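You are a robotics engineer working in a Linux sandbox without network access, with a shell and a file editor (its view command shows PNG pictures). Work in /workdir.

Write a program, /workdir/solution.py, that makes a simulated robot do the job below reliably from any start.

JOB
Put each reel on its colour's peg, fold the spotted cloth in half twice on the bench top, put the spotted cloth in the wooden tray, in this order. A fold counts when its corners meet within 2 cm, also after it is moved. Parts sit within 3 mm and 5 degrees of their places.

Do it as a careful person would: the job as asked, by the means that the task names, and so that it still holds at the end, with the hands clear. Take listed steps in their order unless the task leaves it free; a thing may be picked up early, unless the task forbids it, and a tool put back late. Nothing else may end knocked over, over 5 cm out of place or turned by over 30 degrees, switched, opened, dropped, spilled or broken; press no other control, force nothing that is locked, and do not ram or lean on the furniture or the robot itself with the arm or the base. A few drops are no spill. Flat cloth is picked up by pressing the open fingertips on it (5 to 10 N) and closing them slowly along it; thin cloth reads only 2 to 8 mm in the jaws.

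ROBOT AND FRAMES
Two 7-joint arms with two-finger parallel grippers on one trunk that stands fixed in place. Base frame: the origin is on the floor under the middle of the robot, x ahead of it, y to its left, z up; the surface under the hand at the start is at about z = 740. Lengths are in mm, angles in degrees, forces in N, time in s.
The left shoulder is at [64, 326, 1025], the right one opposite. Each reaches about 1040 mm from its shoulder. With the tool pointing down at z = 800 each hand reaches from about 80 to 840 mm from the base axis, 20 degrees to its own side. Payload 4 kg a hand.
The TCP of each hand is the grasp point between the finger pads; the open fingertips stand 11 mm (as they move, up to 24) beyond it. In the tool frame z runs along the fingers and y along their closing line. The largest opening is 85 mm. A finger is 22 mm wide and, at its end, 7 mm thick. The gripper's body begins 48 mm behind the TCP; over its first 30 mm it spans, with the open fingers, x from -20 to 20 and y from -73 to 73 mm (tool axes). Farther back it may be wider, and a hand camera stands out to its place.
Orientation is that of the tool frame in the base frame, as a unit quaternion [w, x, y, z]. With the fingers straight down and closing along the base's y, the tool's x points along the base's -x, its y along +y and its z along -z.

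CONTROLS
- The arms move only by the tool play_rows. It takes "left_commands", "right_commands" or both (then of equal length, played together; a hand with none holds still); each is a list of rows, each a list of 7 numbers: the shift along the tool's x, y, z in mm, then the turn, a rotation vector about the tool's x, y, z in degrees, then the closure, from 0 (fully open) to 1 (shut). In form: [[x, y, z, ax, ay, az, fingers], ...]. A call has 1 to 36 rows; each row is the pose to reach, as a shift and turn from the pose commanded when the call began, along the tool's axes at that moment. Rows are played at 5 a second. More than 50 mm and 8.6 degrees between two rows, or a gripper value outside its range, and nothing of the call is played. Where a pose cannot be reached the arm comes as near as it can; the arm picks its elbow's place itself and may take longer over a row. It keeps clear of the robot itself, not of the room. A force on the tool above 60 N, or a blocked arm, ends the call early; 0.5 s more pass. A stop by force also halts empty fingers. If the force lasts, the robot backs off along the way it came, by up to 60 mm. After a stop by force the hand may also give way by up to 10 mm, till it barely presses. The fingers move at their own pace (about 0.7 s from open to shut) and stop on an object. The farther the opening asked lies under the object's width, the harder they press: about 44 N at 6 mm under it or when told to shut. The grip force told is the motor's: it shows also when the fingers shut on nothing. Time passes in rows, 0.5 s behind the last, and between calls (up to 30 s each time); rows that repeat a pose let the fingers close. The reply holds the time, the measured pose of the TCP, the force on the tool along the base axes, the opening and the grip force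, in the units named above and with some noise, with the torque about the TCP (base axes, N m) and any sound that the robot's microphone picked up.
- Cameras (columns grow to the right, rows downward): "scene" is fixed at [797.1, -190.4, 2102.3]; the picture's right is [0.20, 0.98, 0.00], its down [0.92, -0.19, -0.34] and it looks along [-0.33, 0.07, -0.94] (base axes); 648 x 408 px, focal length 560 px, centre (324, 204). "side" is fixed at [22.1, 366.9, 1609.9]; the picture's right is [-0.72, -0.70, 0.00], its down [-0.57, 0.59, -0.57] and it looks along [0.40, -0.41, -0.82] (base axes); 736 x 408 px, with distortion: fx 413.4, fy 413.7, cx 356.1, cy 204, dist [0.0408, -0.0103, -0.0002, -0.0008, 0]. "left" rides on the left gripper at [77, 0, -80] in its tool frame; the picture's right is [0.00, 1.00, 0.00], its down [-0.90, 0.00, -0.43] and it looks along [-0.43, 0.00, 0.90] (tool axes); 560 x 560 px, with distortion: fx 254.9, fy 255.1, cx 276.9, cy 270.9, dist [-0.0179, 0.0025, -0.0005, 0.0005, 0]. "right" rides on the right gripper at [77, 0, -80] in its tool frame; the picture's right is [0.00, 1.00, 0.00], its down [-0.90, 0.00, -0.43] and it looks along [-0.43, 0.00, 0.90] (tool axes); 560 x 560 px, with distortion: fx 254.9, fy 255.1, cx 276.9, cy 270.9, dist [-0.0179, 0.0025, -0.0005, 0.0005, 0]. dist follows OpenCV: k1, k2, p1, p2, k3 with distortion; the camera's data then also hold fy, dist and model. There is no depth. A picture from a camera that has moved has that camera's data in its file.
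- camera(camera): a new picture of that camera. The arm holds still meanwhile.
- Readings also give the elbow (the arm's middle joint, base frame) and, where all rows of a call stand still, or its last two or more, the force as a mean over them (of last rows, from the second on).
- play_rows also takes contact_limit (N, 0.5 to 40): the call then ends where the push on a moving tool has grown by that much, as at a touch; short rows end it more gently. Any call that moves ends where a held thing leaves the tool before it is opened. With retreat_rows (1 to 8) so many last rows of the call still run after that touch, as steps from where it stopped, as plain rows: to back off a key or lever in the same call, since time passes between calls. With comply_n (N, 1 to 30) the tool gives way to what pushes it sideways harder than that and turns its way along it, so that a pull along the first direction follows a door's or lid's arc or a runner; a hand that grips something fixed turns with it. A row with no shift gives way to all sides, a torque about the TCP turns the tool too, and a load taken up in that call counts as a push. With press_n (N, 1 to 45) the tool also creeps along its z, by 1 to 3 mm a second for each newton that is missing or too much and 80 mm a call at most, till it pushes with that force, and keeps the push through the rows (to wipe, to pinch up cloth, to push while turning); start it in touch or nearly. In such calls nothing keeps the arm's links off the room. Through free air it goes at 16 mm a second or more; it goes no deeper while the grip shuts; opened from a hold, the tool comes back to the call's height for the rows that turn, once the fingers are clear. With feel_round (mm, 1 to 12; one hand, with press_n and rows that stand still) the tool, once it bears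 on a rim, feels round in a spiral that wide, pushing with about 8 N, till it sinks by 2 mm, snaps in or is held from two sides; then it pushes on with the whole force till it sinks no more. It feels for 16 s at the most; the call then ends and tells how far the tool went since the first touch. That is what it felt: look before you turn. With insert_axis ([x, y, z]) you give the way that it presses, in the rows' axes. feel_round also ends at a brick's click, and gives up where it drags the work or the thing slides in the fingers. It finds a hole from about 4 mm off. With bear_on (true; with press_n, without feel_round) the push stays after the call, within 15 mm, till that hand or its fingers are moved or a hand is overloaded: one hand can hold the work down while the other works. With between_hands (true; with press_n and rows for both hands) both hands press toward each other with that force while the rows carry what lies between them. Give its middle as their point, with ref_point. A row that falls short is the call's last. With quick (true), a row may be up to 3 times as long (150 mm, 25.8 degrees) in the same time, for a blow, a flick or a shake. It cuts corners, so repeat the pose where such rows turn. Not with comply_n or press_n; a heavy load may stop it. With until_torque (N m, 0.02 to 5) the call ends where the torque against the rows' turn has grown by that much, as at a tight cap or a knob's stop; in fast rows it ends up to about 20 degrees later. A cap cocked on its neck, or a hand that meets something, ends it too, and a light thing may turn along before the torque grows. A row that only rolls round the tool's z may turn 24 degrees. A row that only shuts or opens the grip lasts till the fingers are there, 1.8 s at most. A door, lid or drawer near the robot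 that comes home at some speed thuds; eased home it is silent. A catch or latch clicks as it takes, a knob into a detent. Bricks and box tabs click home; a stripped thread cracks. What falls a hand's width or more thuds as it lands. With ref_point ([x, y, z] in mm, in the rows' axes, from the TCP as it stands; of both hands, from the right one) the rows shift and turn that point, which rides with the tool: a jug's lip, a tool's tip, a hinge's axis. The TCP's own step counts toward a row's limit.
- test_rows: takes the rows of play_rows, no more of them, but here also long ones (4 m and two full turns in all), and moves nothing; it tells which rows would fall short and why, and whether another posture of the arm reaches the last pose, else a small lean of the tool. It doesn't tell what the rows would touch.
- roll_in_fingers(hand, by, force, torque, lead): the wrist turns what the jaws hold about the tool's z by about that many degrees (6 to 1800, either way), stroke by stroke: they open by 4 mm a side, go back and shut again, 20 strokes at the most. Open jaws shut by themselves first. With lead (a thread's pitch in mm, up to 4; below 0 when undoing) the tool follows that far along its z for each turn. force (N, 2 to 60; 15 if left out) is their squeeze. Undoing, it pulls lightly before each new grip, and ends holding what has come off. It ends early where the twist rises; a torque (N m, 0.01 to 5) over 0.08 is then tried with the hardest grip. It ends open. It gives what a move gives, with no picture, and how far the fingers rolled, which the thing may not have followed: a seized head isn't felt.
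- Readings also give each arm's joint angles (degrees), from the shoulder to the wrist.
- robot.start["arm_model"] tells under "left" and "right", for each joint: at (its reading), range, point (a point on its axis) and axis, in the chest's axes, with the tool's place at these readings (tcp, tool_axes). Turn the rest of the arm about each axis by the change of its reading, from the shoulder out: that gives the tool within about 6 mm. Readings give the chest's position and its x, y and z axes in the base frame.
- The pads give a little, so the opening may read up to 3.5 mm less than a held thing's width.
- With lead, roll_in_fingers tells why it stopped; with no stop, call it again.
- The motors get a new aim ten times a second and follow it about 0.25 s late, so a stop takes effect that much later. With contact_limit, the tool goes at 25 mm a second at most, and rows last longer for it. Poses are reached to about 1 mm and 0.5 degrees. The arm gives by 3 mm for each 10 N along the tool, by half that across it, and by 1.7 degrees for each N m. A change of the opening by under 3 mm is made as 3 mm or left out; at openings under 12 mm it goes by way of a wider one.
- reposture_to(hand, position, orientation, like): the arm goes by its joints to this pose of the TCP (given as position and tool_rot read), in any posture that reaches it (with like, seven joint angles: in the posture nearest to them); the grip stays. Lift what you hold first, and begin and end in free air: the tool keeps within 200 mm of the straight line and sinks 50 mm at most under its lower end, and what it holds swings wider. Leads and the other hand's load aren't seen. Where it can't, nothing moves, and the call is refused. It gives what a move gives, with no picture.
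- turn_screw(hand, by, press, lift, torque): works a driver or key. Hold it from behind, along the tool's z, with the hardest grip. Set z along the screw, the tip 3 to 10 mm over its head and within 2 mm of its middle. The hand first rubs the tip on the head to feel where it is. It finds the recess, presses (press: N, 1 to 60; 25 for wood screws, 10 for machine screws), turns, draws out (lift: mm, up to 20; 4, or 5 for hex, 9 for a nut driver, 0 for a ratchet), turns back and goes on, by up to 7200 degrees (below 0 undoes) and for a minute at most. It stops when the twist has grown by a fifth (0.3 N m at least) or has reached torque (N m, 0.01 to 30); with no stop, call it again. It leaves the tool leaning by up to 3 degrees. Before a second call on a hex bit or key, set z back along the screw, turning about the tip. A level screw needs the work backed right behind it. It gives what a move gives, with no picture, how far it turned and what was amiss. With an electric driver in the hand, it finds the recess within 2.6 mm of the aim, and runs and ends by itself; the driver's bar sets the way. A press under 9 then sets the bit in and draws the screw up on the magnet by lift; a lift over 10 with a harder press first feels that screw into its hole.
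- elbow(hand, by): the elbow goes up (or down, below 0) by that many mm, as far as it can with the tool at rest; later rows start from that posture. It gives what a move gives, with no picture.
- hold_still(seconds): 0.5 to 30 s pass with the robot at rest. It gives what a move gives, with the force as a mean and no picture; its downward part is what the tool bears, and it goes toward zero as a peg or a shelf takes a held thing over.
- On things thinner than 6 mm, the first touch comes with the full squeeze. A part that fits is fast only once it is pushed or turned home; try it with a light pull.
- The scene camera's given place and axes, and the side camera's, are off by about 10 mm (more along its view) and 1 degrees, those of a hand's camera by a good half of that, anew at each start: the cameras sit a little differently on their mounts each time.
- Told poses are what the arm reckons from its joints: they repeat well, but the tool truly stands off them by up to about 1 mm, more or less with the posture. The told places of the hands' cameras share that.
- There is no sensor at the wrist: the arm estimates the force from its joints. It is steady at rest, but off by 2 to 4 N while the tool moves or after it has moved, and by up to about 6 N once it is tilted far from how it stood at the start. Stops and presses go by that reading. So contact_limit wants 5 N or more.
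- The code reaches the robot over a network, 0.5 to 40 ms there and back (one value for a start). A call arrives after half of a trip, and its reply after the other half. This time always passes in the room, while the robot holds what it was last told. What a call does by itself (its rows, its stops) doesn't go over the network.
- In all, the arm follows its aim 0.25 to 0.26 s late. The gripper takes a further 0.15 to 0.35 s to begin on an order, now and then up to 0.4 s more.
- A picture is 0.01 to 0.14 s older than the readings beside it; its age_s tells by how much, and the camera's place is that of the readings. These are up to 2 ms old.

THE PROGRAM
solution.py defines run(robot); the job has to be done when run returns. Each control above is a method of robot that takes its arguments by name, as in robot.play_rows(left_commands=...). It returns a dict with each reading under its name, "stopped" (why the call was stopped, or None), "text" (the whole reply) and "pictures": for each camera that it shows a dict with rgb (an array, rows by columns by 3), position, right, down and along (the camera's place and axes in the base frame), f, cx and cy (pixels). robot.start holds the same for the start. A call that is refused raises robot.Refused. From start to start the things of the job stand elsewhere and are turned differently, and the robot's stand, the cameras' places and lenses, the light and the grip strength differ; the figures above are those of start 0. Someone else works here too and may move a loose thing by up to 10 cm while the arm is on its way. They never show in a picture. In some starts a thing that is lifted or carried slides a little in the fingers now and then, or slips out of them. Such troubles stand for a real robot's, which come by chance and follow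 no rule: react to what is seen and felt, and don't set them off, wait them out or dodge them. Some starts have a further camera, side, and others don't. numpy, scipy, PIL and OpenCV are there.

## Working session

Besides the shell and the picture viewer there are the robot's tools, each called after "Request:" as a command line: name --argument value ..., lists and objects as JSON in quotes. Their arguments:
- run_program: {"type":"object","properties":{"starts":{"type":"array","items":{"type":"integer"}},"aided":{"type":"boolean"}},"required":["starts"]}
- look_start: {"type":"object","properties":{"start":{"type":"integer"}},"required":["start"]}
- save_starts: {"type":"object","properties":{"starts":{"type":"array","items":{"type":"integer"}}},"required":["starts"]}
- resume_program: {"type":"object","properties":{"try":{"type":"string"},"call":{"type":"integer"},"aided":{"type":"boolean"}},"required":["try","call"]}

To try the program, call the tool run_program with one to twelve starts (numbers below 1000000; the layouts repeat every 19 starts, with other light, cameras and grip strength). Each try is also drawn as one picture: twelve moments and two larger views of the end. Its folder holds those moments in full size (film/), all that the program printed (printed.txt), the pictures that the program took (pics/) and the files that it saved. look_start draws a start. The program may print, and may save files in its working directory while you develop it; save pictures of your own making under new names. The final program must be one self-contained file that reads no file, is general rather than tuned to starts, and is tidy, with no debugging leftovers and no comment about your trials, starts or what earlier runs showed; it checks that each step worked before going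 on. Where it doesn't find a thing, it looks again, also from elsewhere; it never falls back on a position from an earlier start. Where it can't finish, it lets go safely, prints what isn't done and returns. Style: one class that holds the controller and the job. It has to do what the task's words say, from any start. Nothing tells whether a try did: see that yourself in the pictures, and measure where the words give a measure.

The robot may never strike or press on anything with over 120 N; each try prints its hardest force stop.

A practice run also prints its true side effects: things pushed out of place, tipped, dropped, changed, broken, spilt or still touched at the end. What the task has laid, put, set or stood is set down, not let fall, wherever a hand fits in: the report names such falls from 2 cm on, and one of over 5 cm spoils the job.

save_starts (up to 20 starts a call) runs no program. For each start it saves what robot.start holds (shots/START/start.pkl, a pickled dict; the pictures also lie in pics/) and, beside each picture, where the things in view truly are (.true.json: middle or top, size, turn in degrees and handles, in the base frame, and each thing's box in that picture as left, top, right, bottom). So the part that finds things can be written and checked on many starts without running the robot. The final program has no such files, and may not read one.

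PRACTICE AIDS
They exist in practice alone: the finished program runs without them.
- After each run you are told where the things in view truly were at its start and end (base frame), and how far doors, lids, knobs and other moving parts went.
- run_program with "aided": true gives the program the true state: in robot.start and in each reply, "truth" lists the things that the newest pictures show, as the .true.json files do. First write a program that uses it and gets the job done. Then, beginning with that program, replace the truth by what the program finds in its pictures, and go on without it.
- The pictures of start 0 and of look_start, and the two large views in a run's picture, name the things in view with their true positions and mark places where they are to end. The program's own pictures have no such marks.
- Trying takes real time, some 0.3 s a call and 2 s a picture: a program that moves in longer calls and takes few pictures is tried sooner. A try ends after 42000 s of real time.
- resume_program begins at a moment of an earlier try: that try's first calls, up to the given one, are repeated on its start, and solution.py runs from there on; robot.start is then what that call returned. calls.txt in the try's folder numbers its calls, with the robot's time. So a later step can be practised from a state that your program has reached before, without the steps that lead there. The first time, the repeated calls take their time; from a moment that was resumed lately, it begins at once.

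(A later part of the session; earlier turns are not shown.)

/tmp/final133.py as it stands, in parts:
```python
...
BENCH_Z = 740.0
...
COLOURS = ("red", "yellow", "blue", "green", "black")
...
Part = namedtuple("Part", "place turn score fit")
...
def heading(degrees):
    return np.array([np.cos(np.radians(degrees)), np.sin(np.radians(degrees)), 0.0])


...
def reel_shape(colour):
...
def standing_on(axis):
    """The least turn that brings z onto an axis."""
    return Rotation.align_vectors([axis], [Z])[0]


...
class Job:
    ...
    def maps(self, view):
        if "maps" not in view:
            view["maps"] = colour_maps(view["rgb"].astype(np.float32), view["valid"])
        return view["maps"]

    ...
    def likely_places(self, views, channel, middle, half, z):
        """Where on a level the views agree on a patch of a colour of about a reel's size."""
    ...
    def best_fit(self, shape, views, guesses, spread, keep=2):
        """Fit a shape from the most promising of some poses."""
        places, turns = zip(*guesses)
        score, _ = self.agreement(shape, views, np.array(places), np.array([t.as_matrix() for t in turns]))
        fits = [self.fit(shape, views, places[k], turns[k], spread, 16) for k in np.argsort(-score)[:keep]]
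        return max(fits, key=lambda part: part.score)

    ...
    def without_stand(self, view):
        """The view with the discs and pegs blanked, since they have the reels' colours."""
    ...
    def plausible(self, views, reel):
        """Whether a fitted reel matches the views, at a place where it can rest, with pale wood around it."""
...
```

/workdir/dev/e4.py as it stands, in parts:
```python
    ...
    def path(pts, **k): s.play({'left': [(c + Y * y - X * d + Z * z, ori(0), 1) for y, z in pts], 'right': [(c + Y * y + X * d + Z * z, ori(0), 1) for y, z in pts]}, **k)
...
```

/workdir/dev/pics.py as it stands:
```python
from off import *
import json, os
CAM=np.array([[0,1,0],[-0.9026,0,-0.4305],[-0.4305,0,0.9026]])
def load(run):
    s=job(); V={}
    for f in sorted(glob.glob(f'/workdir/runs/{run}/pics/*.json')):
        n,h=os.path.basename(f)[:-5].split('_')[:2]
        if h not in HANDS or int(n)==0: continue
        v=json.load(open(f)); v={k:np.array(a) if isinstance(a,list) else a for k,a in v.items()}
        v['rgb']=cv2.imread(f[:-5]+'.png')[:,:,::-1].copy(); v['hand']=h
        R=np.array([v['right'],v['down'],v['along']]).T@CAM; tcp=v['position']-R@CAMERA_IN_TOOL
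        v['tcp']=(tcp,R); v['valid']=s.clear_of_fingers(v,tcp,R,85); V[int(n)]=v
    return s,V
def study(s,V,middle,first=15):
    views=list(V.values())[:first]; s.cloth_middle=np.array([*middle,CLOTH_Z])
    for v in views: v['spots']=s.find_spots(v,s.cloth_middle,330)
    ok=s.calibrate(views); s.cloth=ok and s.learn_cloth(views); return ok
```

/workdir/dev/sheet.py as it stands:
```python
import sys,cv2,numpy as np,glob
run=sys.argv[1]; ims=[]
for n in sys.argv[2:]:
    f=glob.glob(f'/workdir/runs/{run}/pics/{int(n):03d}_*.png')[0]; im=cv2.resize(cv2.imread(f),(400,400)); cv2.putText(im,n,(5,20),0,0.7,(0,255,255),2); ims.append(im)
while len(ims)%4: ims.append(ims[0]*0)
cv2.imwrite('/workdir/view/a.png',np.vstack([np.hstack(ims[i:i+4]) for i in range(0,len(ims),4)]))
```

View /workdir/view/a.png

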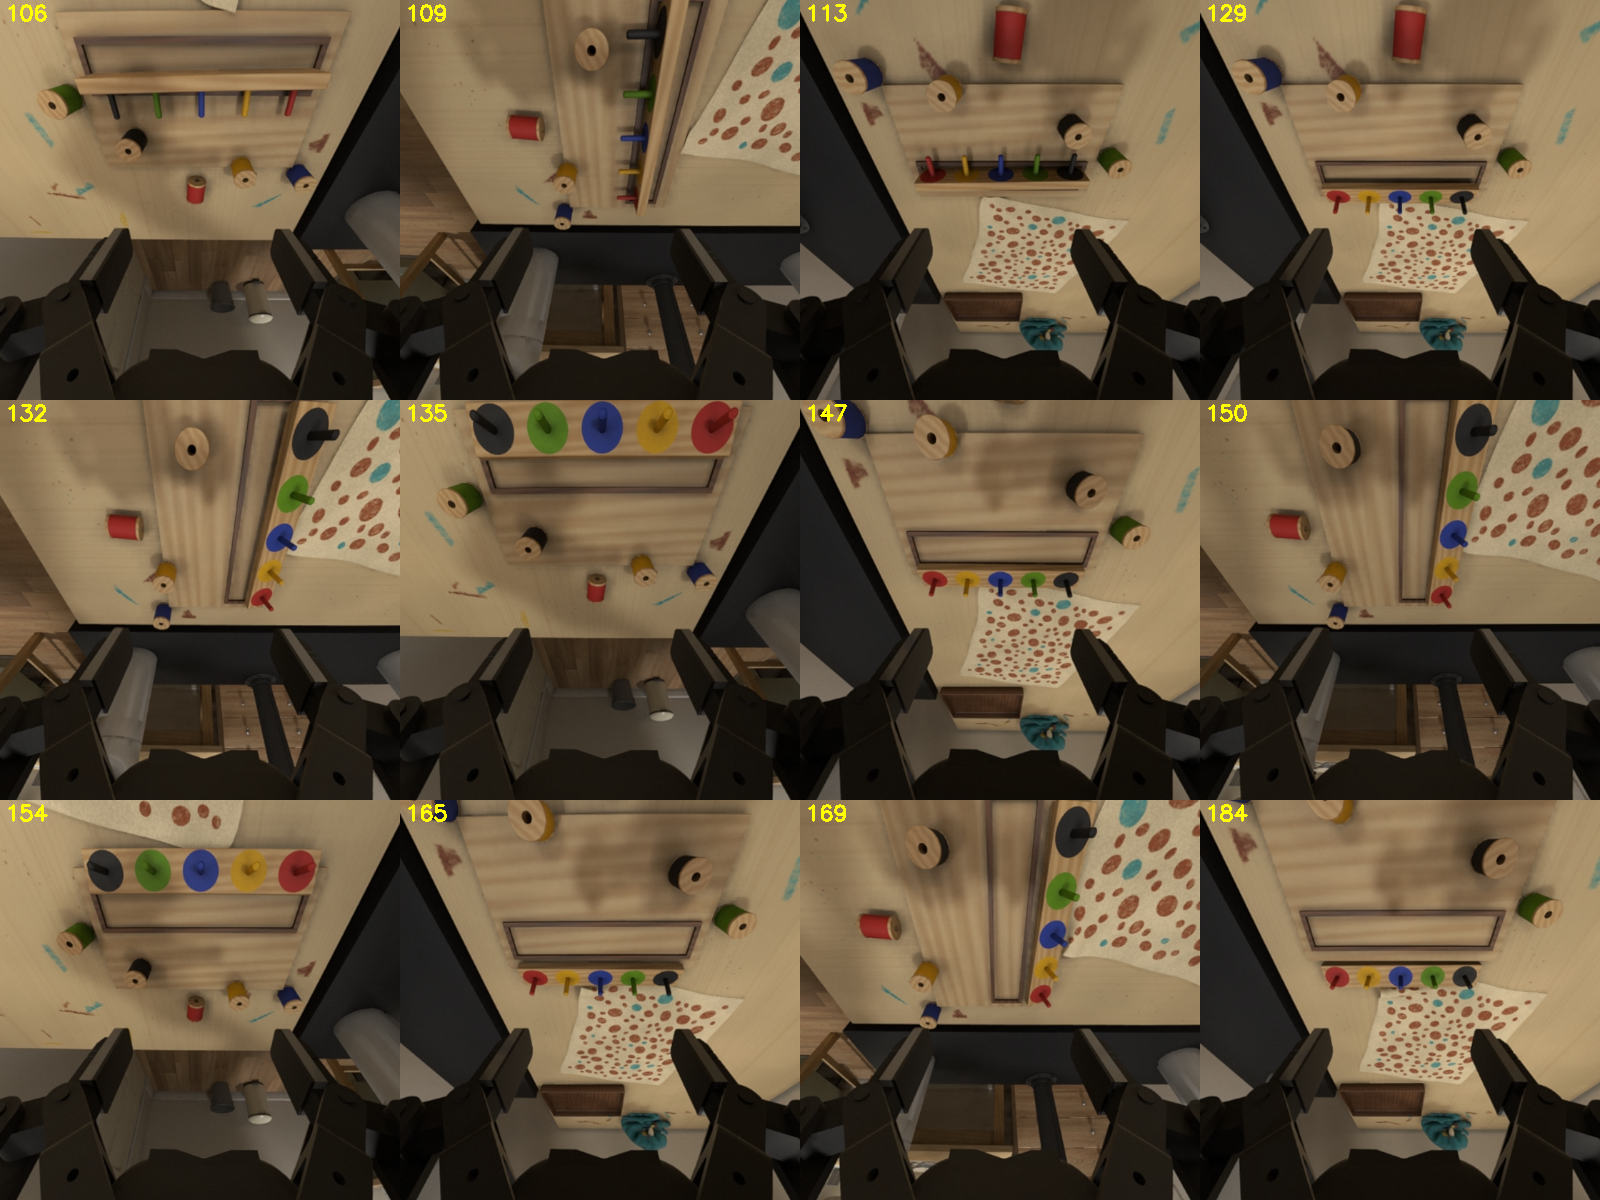

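```bash
cd /workdir && sed -n 72,185p runs/133_start223/calls.txt | awk '{printf "%s:%s%s ", $1, $2, substr($4,1,1)}'; echo; ls runs/133_start223/pics | grep png | sed 's/_left.png/l/; s/_right.png/r/' | tr '\n' ' ' | cut -c1-300; echo; grep -l "slipped" runs/1[23]*/printed.txt | wc -l; for f in runs/13[023]*/printed.txt; do n=$(grep -c slipped $f); [ $n -gt 0 ] && echo $f $(grep slipped $f | awk '{print $4}'); done
```

```text
72:78.9c 73:79.0t 74:82.5p 75:82.5c 76:82.5t 77:86.0p 78:86.1c 79:91.2t 80:94.5p 81:95.7p 82:95.7c 83:97.4p 84:99.6p 85:101.0p 86:101.1t 87:106.8p 88:107.8p 89:107.8t 90:110.9p 91:110.9c 92:110.9t 93:114.5p 94:114.5c 95:114.5t 96:118.0p 97:118.0c 98:123.0t 99:126.2p 100:127.3p 101:127.3c 102:128.1p 103:128.1t 104:131.8p 105:131.8c 106:131.9t 107:135.4p 108:135.4c 109:135.4t 110:138.9p 111:138.9c 112:139.8t 113:143.1p 114:144.2p 115:144.2c 116:145.4p 117:147.6p 118:148.5p 119:148.6t 120:152.0p 121:152.9p 122:155.7p 123:156.4p 124:157.4p 125:161.1p 126:162.2p 127:163.3p 128:163.4t 129:164.1p 130:165.3p 131:166.4p 132:166.4c 133:167.6p 134:169.8p 135:170.7p 136:170.7t 137:173.3p 138:174.3p 139:179.3p 140:180.6p 141:181.9p 142:182.0t 143:182.7p 144:183.9p 145:185.0p 146:185.0c 147:186.2p 148:188.4p 149:189.8p 150:189.8t 151:193.2p 152:194.2p 153:199.3p 154:200.6p 155:201.9p 156:202.1t 157:202.8p 158:204.1p 159:205.2p 160:205.2c 161:206.4p 162:208.7p 163:210.1p 164:210.2t 165:213.1p 166:214.0p 167:219.1p 168:220.6p 169:221.9p 170:222.6p 171:222.7t 172:226.4p 173:226.4c 174:226.4t 175:229.9p 176:230.0c 177:230.0t 178:233.5p 179:233.5c 180:235.5t 181:237.2p 182:237.2c 183:237.2t 184:240.8p 185:240.8c 
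000l 000r 000_scene.png 000_side.png 011r 015r 018r 021r 025r 028r 032r 035r 042l 046l 049l 052l 056l 059l 063l 066l 070l 074l 078l 081l 085l 088l 092l 097l 1002l 1005l 1008l 1011l 1014l 1017l 1020l 1023l 1026l 1029l 1032l 1035l 1038l 1041l 1044l 1048l 1051l 1054l 1057l 1060l 1063l 1066l 1069l 1072l

16
runs/130_start192/printed.txt red black
runs/130_start197/printed.txt black green
runs/130_start207/printed.txt green green
runs/132_start210/printed.txt green
runs/132_start211/printed.txt black
runs/132_start218/printed.txt green
runs/132_start220/printed.txt blue
runs/133_start223/printed.txt blue
runs/133_start232/printed.txt black
runs/133_start238/printed.txt red
```

View /workdir/runs/133_start223/film.png

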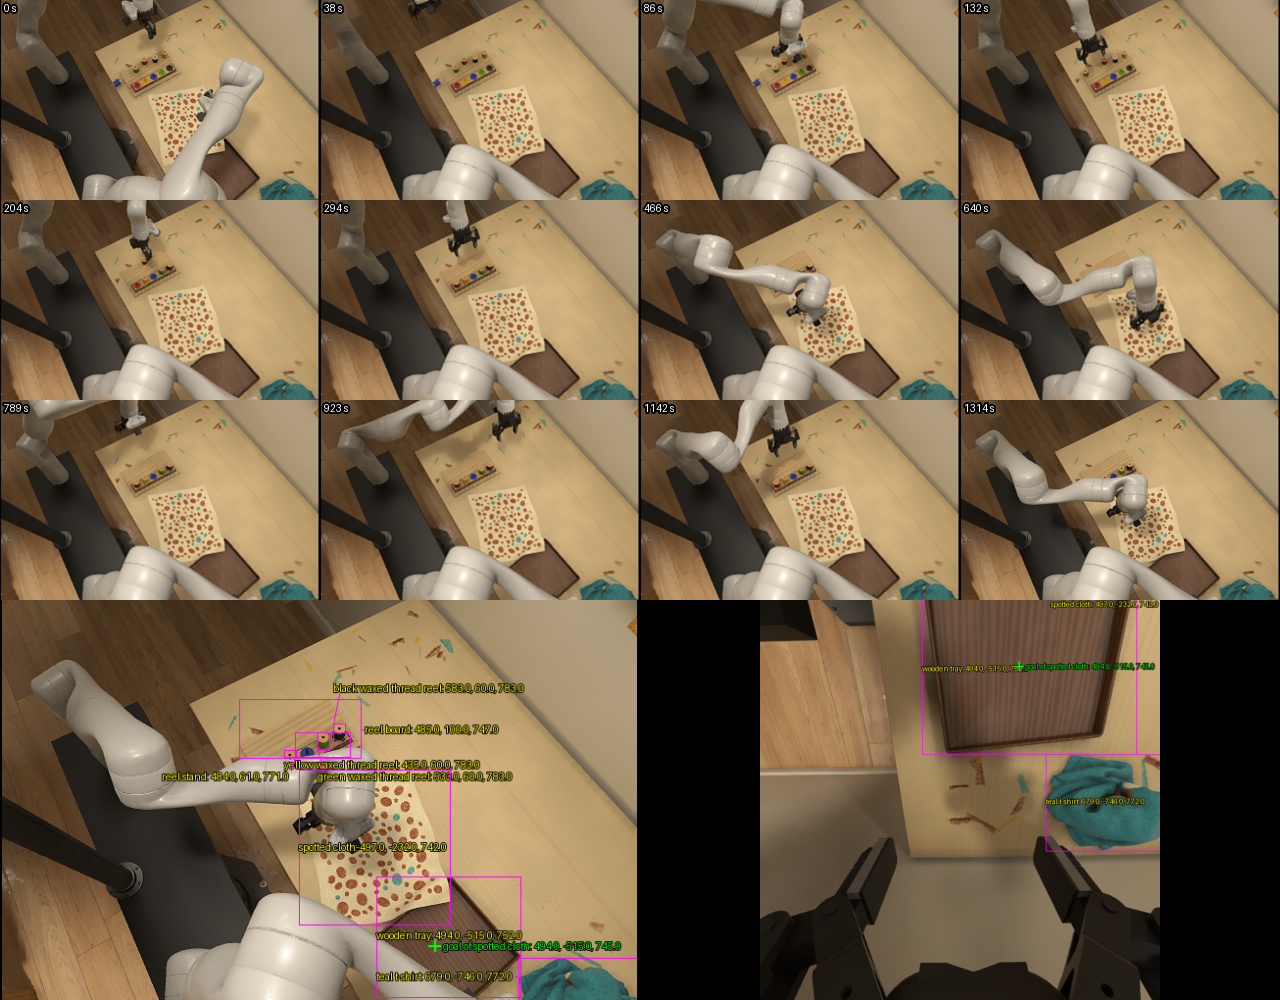

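```bash
cd /workdir && ls runs/133_start223/pics | grep png | sed 's/_left.png/l/; s/_right.png/r/' | sort -n | sed -n 26,42p | tr '\n' ' '; python3 dev/sheet.py 133_start223 $(ls runs/133_start223/pics | grep _left.png | cut -d_ -f1 | sort -n | awk '$1>=92' | head -8)
```

```text
088l 092l 097l 108l 112l 115l 120l 125l 128l 132l 136l 156l 172l 188l 202l 205l 209l 
```

View /workdir/view/a.png

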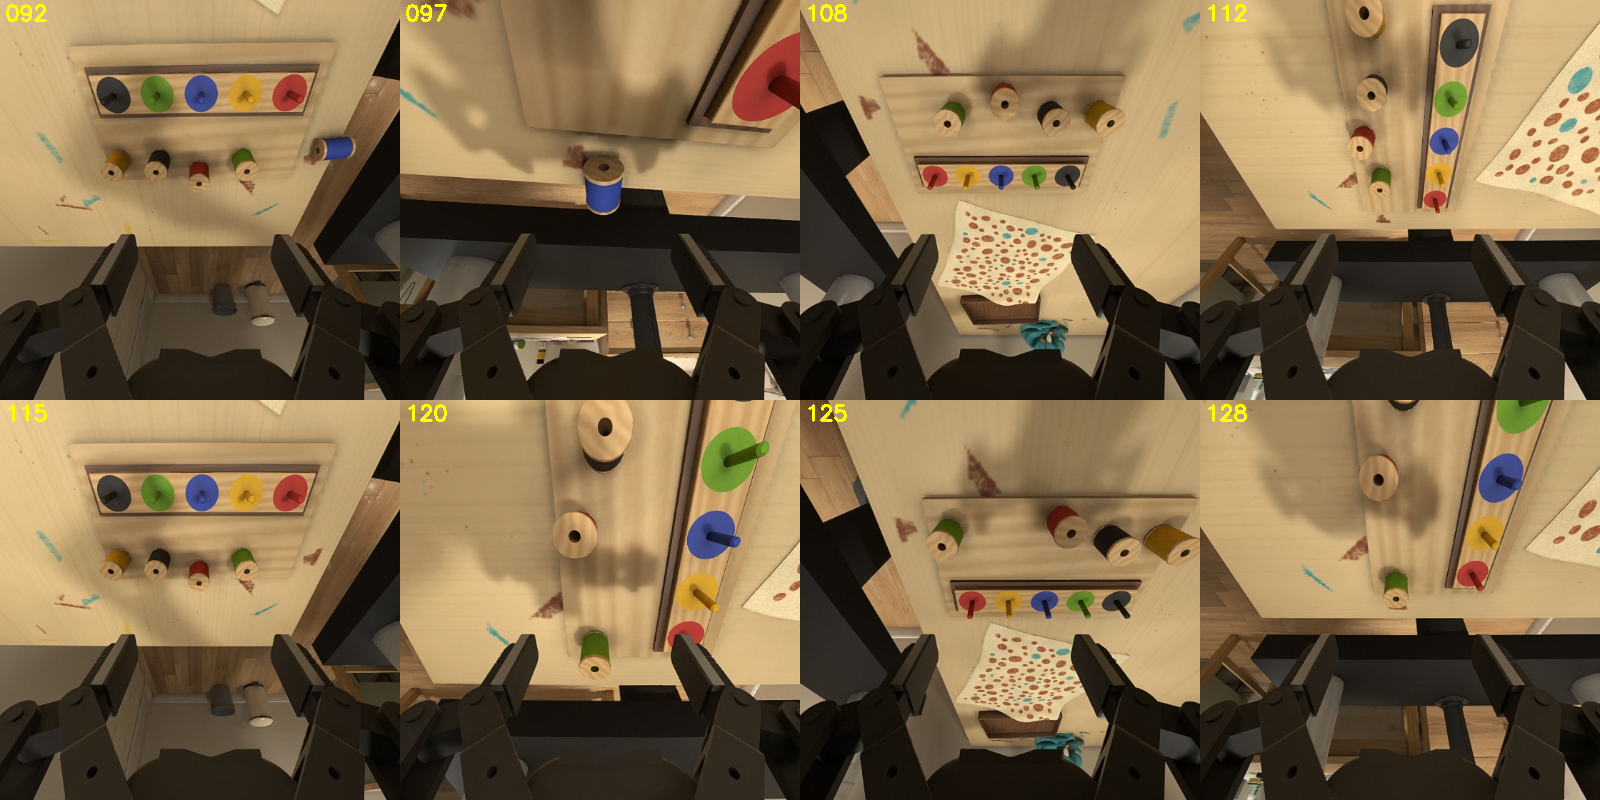

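```bash
cd /workdir && ls runs/133_start239/pics | grep _left.png | cut -d_ -f1 | sort -n | awk '$1>=80' | tr '\n' ' '; echo; sed -n 78,400p runs/133_start239/calls.txt | grep camera | awk '{printf "%s:%s ", $1, $2}'; echo; ls runs/133_start225/pics | grep _left.png | cut -d_ -f1 | sort -n | awk '$1>=70' | tr '\n' ' '; echo; sed -n 70,330p runs/133_start225/calls.txt | grep camera | awk '{printf "%s:%s ", $1, $2}'
```

```text
081 085 088 092 097 115 131 135 138 141 145 148 152 157 172 188 191 194 197 202 206 209 213 216 219 222 227 254 258 261 265 268 272 275 279 283 286 290 293 296 299 304 307 310 313 316 319 323 336 340 343 347 362 365 368 373 376 379 382 385 388 391 396 409 413 416 432 532 
78:87.8 82:97.8 96:118.3 110:141.0 113:142.7 116:146.3 119:149.8 122:152.5 125:156.1 128:159.7 132:168.8 145:190.9 159:212.0 162:214.7 165:218.3 168:221.9 172:227.5 176:231.7 179:235.3 182:238.9 185:241.5 188:245.1 191:248.7 195:257.3 220:297.6 223:301.2 226:304.8 230:313.6 233:316.5 236:320.1 239:323.7 243:328.7 247:332.3 250:335.9 253:339.4 256:342.7 259:346.3 262:349.9 266:359.3 269:361.2 272:364.8 275:368.4 278:371.3 281:374.9 284:378.5 297:398.2 300:401.8 303:405.4 307:412.7 321:431.4 324:435.0 327:438.6 331:447.8 334:449.9 337:453.5 340:457.1 343:459.6 346:463.2 349:466.8 353:474.7 366:496.3 369:499.9 372:503.4 382:520.3 385:523.9 387:528.2 388:528.3 
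070 074 078 081 106 109 113 125 129 132 136 139 142 147 154 157 161 166 181 197 216 231 234 238 242 270 273 276 280 297 301 304 308 322 325 328 343 445 
88:107.9 91:111.5 94:115.0 104:133.9 107:137.5 110:141.1 113:144.8 116:148.4 119:152.0 123:162.3 129:171.5 132:175.1 135:178.6 139:189.5 153:209.4 167:229.4 184:253.3 198:274.5 201:278.1 204:281.6 208:289.5 233:332.3 236:335.8 239:339.4 243:346.4 259:367.7 262:371.2 265:374.8 269:382.1 282:402.7 285:406.2 288:409.8 297:423.1 300:426.6 302:431.3 303:431.4 323:468.9 326:473.3 
```

```bash
cd /workdir && python3 dev/sheet.py 133_start239 92 97 115 131 135 141 157 172 188 197 202 227 254 265 304 323
```

```text
(no output)
```

View /workdir/view/a.png

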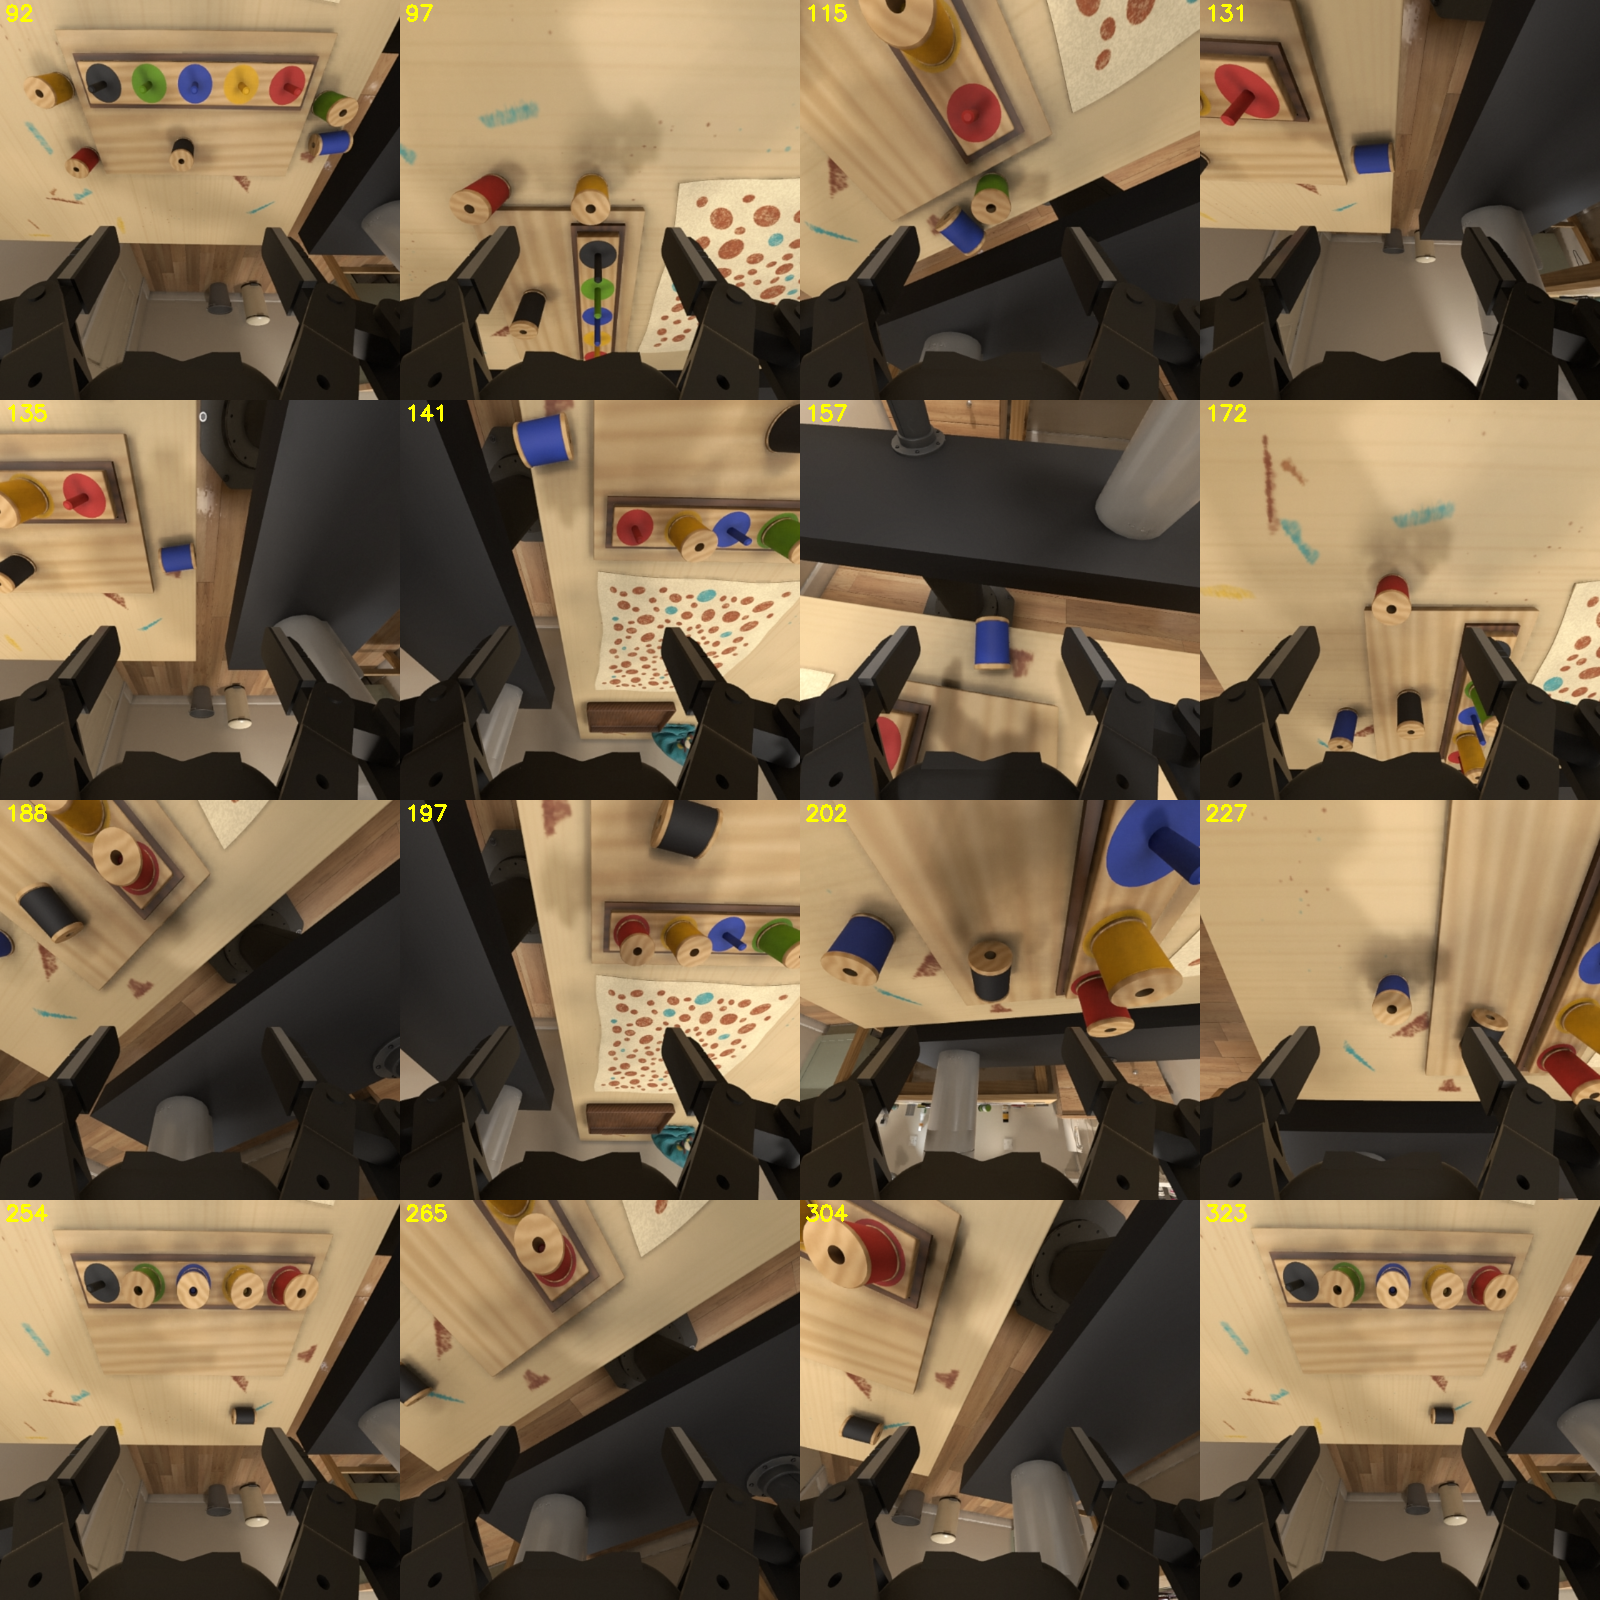

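```bash
cd /workdir && cat > dev/t_black.py <<'EOF'
import sys; sys.path.insert(0,'/workdir/dev')
from pics import *
s,V=load('133_start239'); study(s,V,(455,-145)); s.stand=Part(np.array([435,110,763.]),Rotation.identity(),0,0)
ims=[]
for ks,seated in (((85,88,92),[]),((254,258,261),COLOURS[:4]),((293,296,299),COLOURS[:4])):
    s.seated=list(seated); vs=[s.without_stand(V[k]) for k in ks]; mid=s.stand.place+70*Y
    P=s.likely_places(vs,4,mid,260,BENCH_Z+21); print(ks,P)
    shape=reel_shape('black'); turns = [Rotation.identity(), *(standing_on(heading(a)) for a in range(0, 180, 20))]
    shifts = [np.array(q) for q in product((-10, -5, 0, 5, 10), (-10, -5, 0, 5, 10), (-6, 0, 7))]
    for p in P:
        for some in (turns[:1],turns[1:]):
            r=s.best_fit(shape,vs,[(p+q,t) for q in shifts for t in some],[3,3,3,7,7,7],keep=1); print('  ',r.place,r.turn.apply(Z),round(r.score),round(r.fit,2),s.plausible(vs,r))
    ims.append(np.hstack([cv2.resize((s.maps(v)[...,4]*v['valid']*255).astype(np.uint8),(400,400)) for v in vs]))
cv2.imwrite('/workdir/view/a.png',np.vstack(ims))
EOF
python3 dev/t_black.py
```

```text
(85, 88, 92) [array([453., 180., 761.]), array([251., -80., 761.]), array([243.,  72., 761.])]
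   [449.6 187.9 769.2] [ 0. -0.  1.] 1587 0.65 True
   [437.1 187.  727.3] [ 0.3  0.4 -0.9] -483 -0.17 False
   [ 247.6 -165.9  797.4] [-0.4 -0.2  0.9] 987 1.0 False
   [ 266.5 -121.4  790. ] [-0.5  0.8 -0.4] 987 1.0 False
   [200.   81.4 788.9] [-0.4 -0.4  0.8] 1973 1.0 False
   [228.5 119.7 777.8] [ 0.2 -0.9  0.2] 2399 0.84 False
(254, 258, 261) [array([339., 314., 761.]), array([241.,  70., 761.]), array([495., 134., 761.])]
   [335.  324.  756.1] [0.1 0.3 1. ] 1114 0.52 True
   [342.8 321.5 750.7] [ 1.  -0.1  0.2] 1632 0.76 True
   [207.3 128.7 758.8] [-0.8 -0.2  0.6] 2551 0.85 False
   [252.9 147.8 813.4] [ 0.7  0.2 -0.7] 2823 0.91 False
   [487.9 107.8 769.1] [0.3 0.2 0.9] 107 0.21 False
   [484.9 111.7 754.5] [0.4 0.9 0.2] 96 0.18 False
(293, 296, 299) [array([339., 314., 761.]), array([243.,  70., 761.]), array([495., 134., 761.])]
   [332.  329.  750.2] [0.2 0.3 0.9] 1122 0.53 True
   [342.7 320.9 751.6] [ 1.  -0.1  0.2] 1649 0.77 True
   [198.8  82.8 782.8] [-0.4 -0.4  0.8] 1973 1.0 False
   [221.4  81.  778.3] [-0.4 -0.4  0.8] 2096 0.98 False
   [488.8 108.1 767.1] [0.3 0.1 1. ] 57 0.15 False
   [489.9 120.3 748.9] [0.1 0.7 0.8] 285 0.22 False
```

View /workdir/view/a.png

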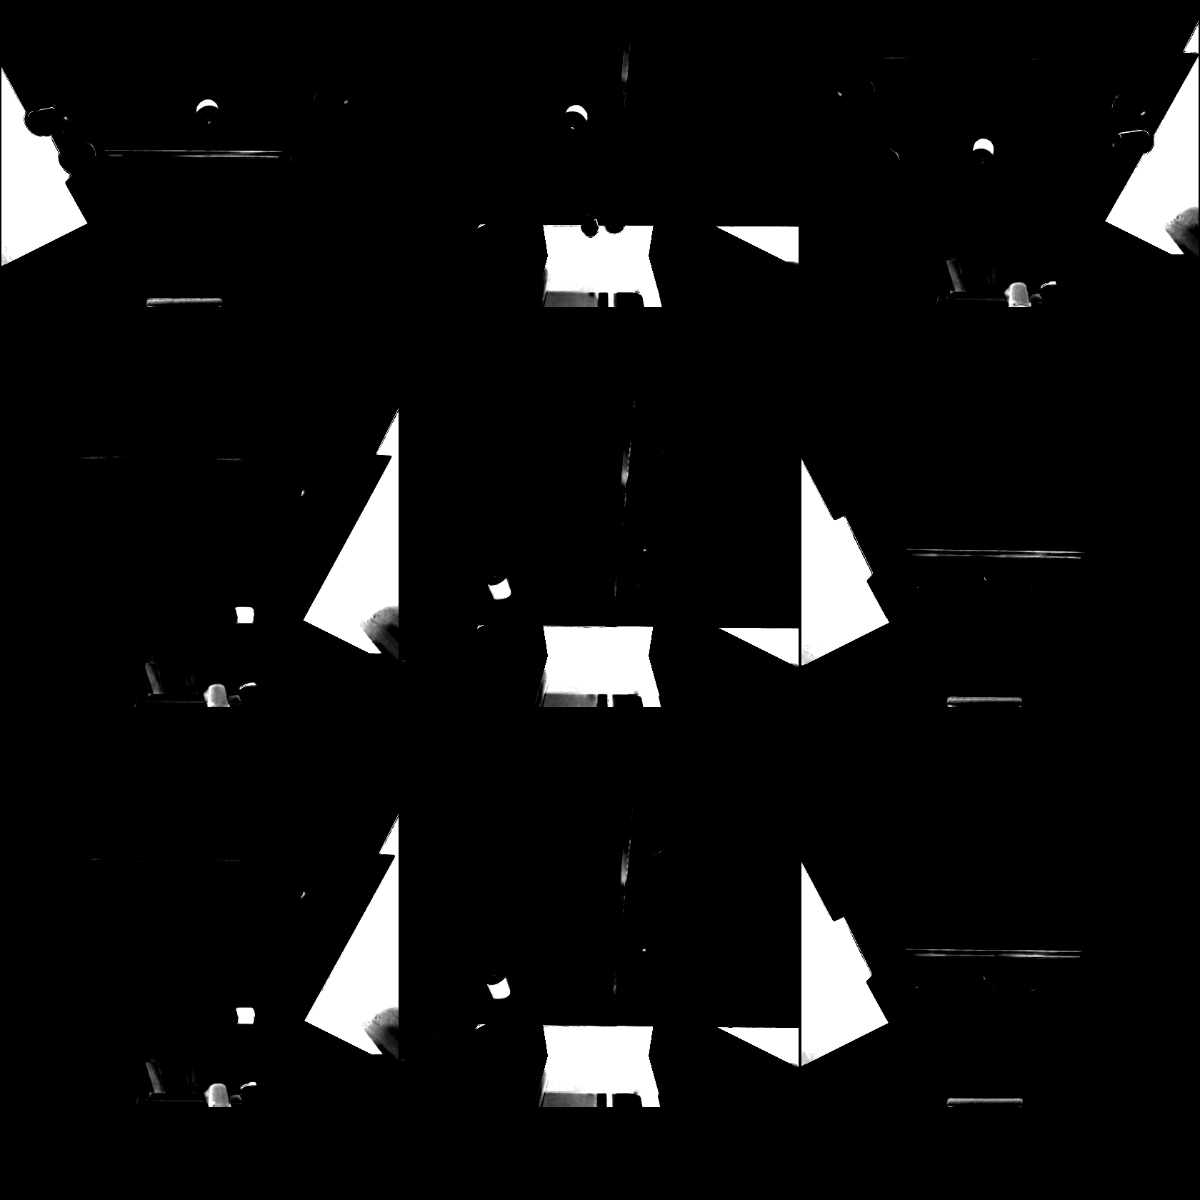

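```bash
cd /workdir && python3 dev/sheet.py 133_start225 136 139 142 147 154 157 231 238 242 270 276 280; sed -n 119,134p runs/133_start225/calls.txt | awk '{printf "%s:%s%s ", $1, $2, substr($4,1,1)}'; echo; sed -n 204,236p runs/133_start225/calls.txt | awk '{printf "%s:%s%s ", $1, $2, substr($4,1,1)}'
```

```text
119:152.0c 120:157.7t 121:161.2p 122:162.3p 123:162.3c 124:164.0p 125:166.4p 126:167.6p 127:167.6t 128:171.5p 129:171.5c 130:171.5t 131:175.0p 132:175.1c 133:175.1t 134:178.6p 
204:281.6c 205:284.8t 206:288.4p 207:289.5p 208:289.5c 209:290.7p 210:292.9p 211:294.3p 212:294.4t 213:297.9p 214:298.8p 215:304.1p 216:305.4p 217:306.5p 218:306.6t 219:306.6t 220:307.4p 221:312.5p 222:313.4p 223:314.7p 224:316.9p 225:317.8p 226:322.7p 227:325.4p 228:326.7p 229:327.8p 230:328.5p 231:328.5t 232:332.2p 233:332.3c 234:332.3t 235:335.8p 236:335.8c 
```

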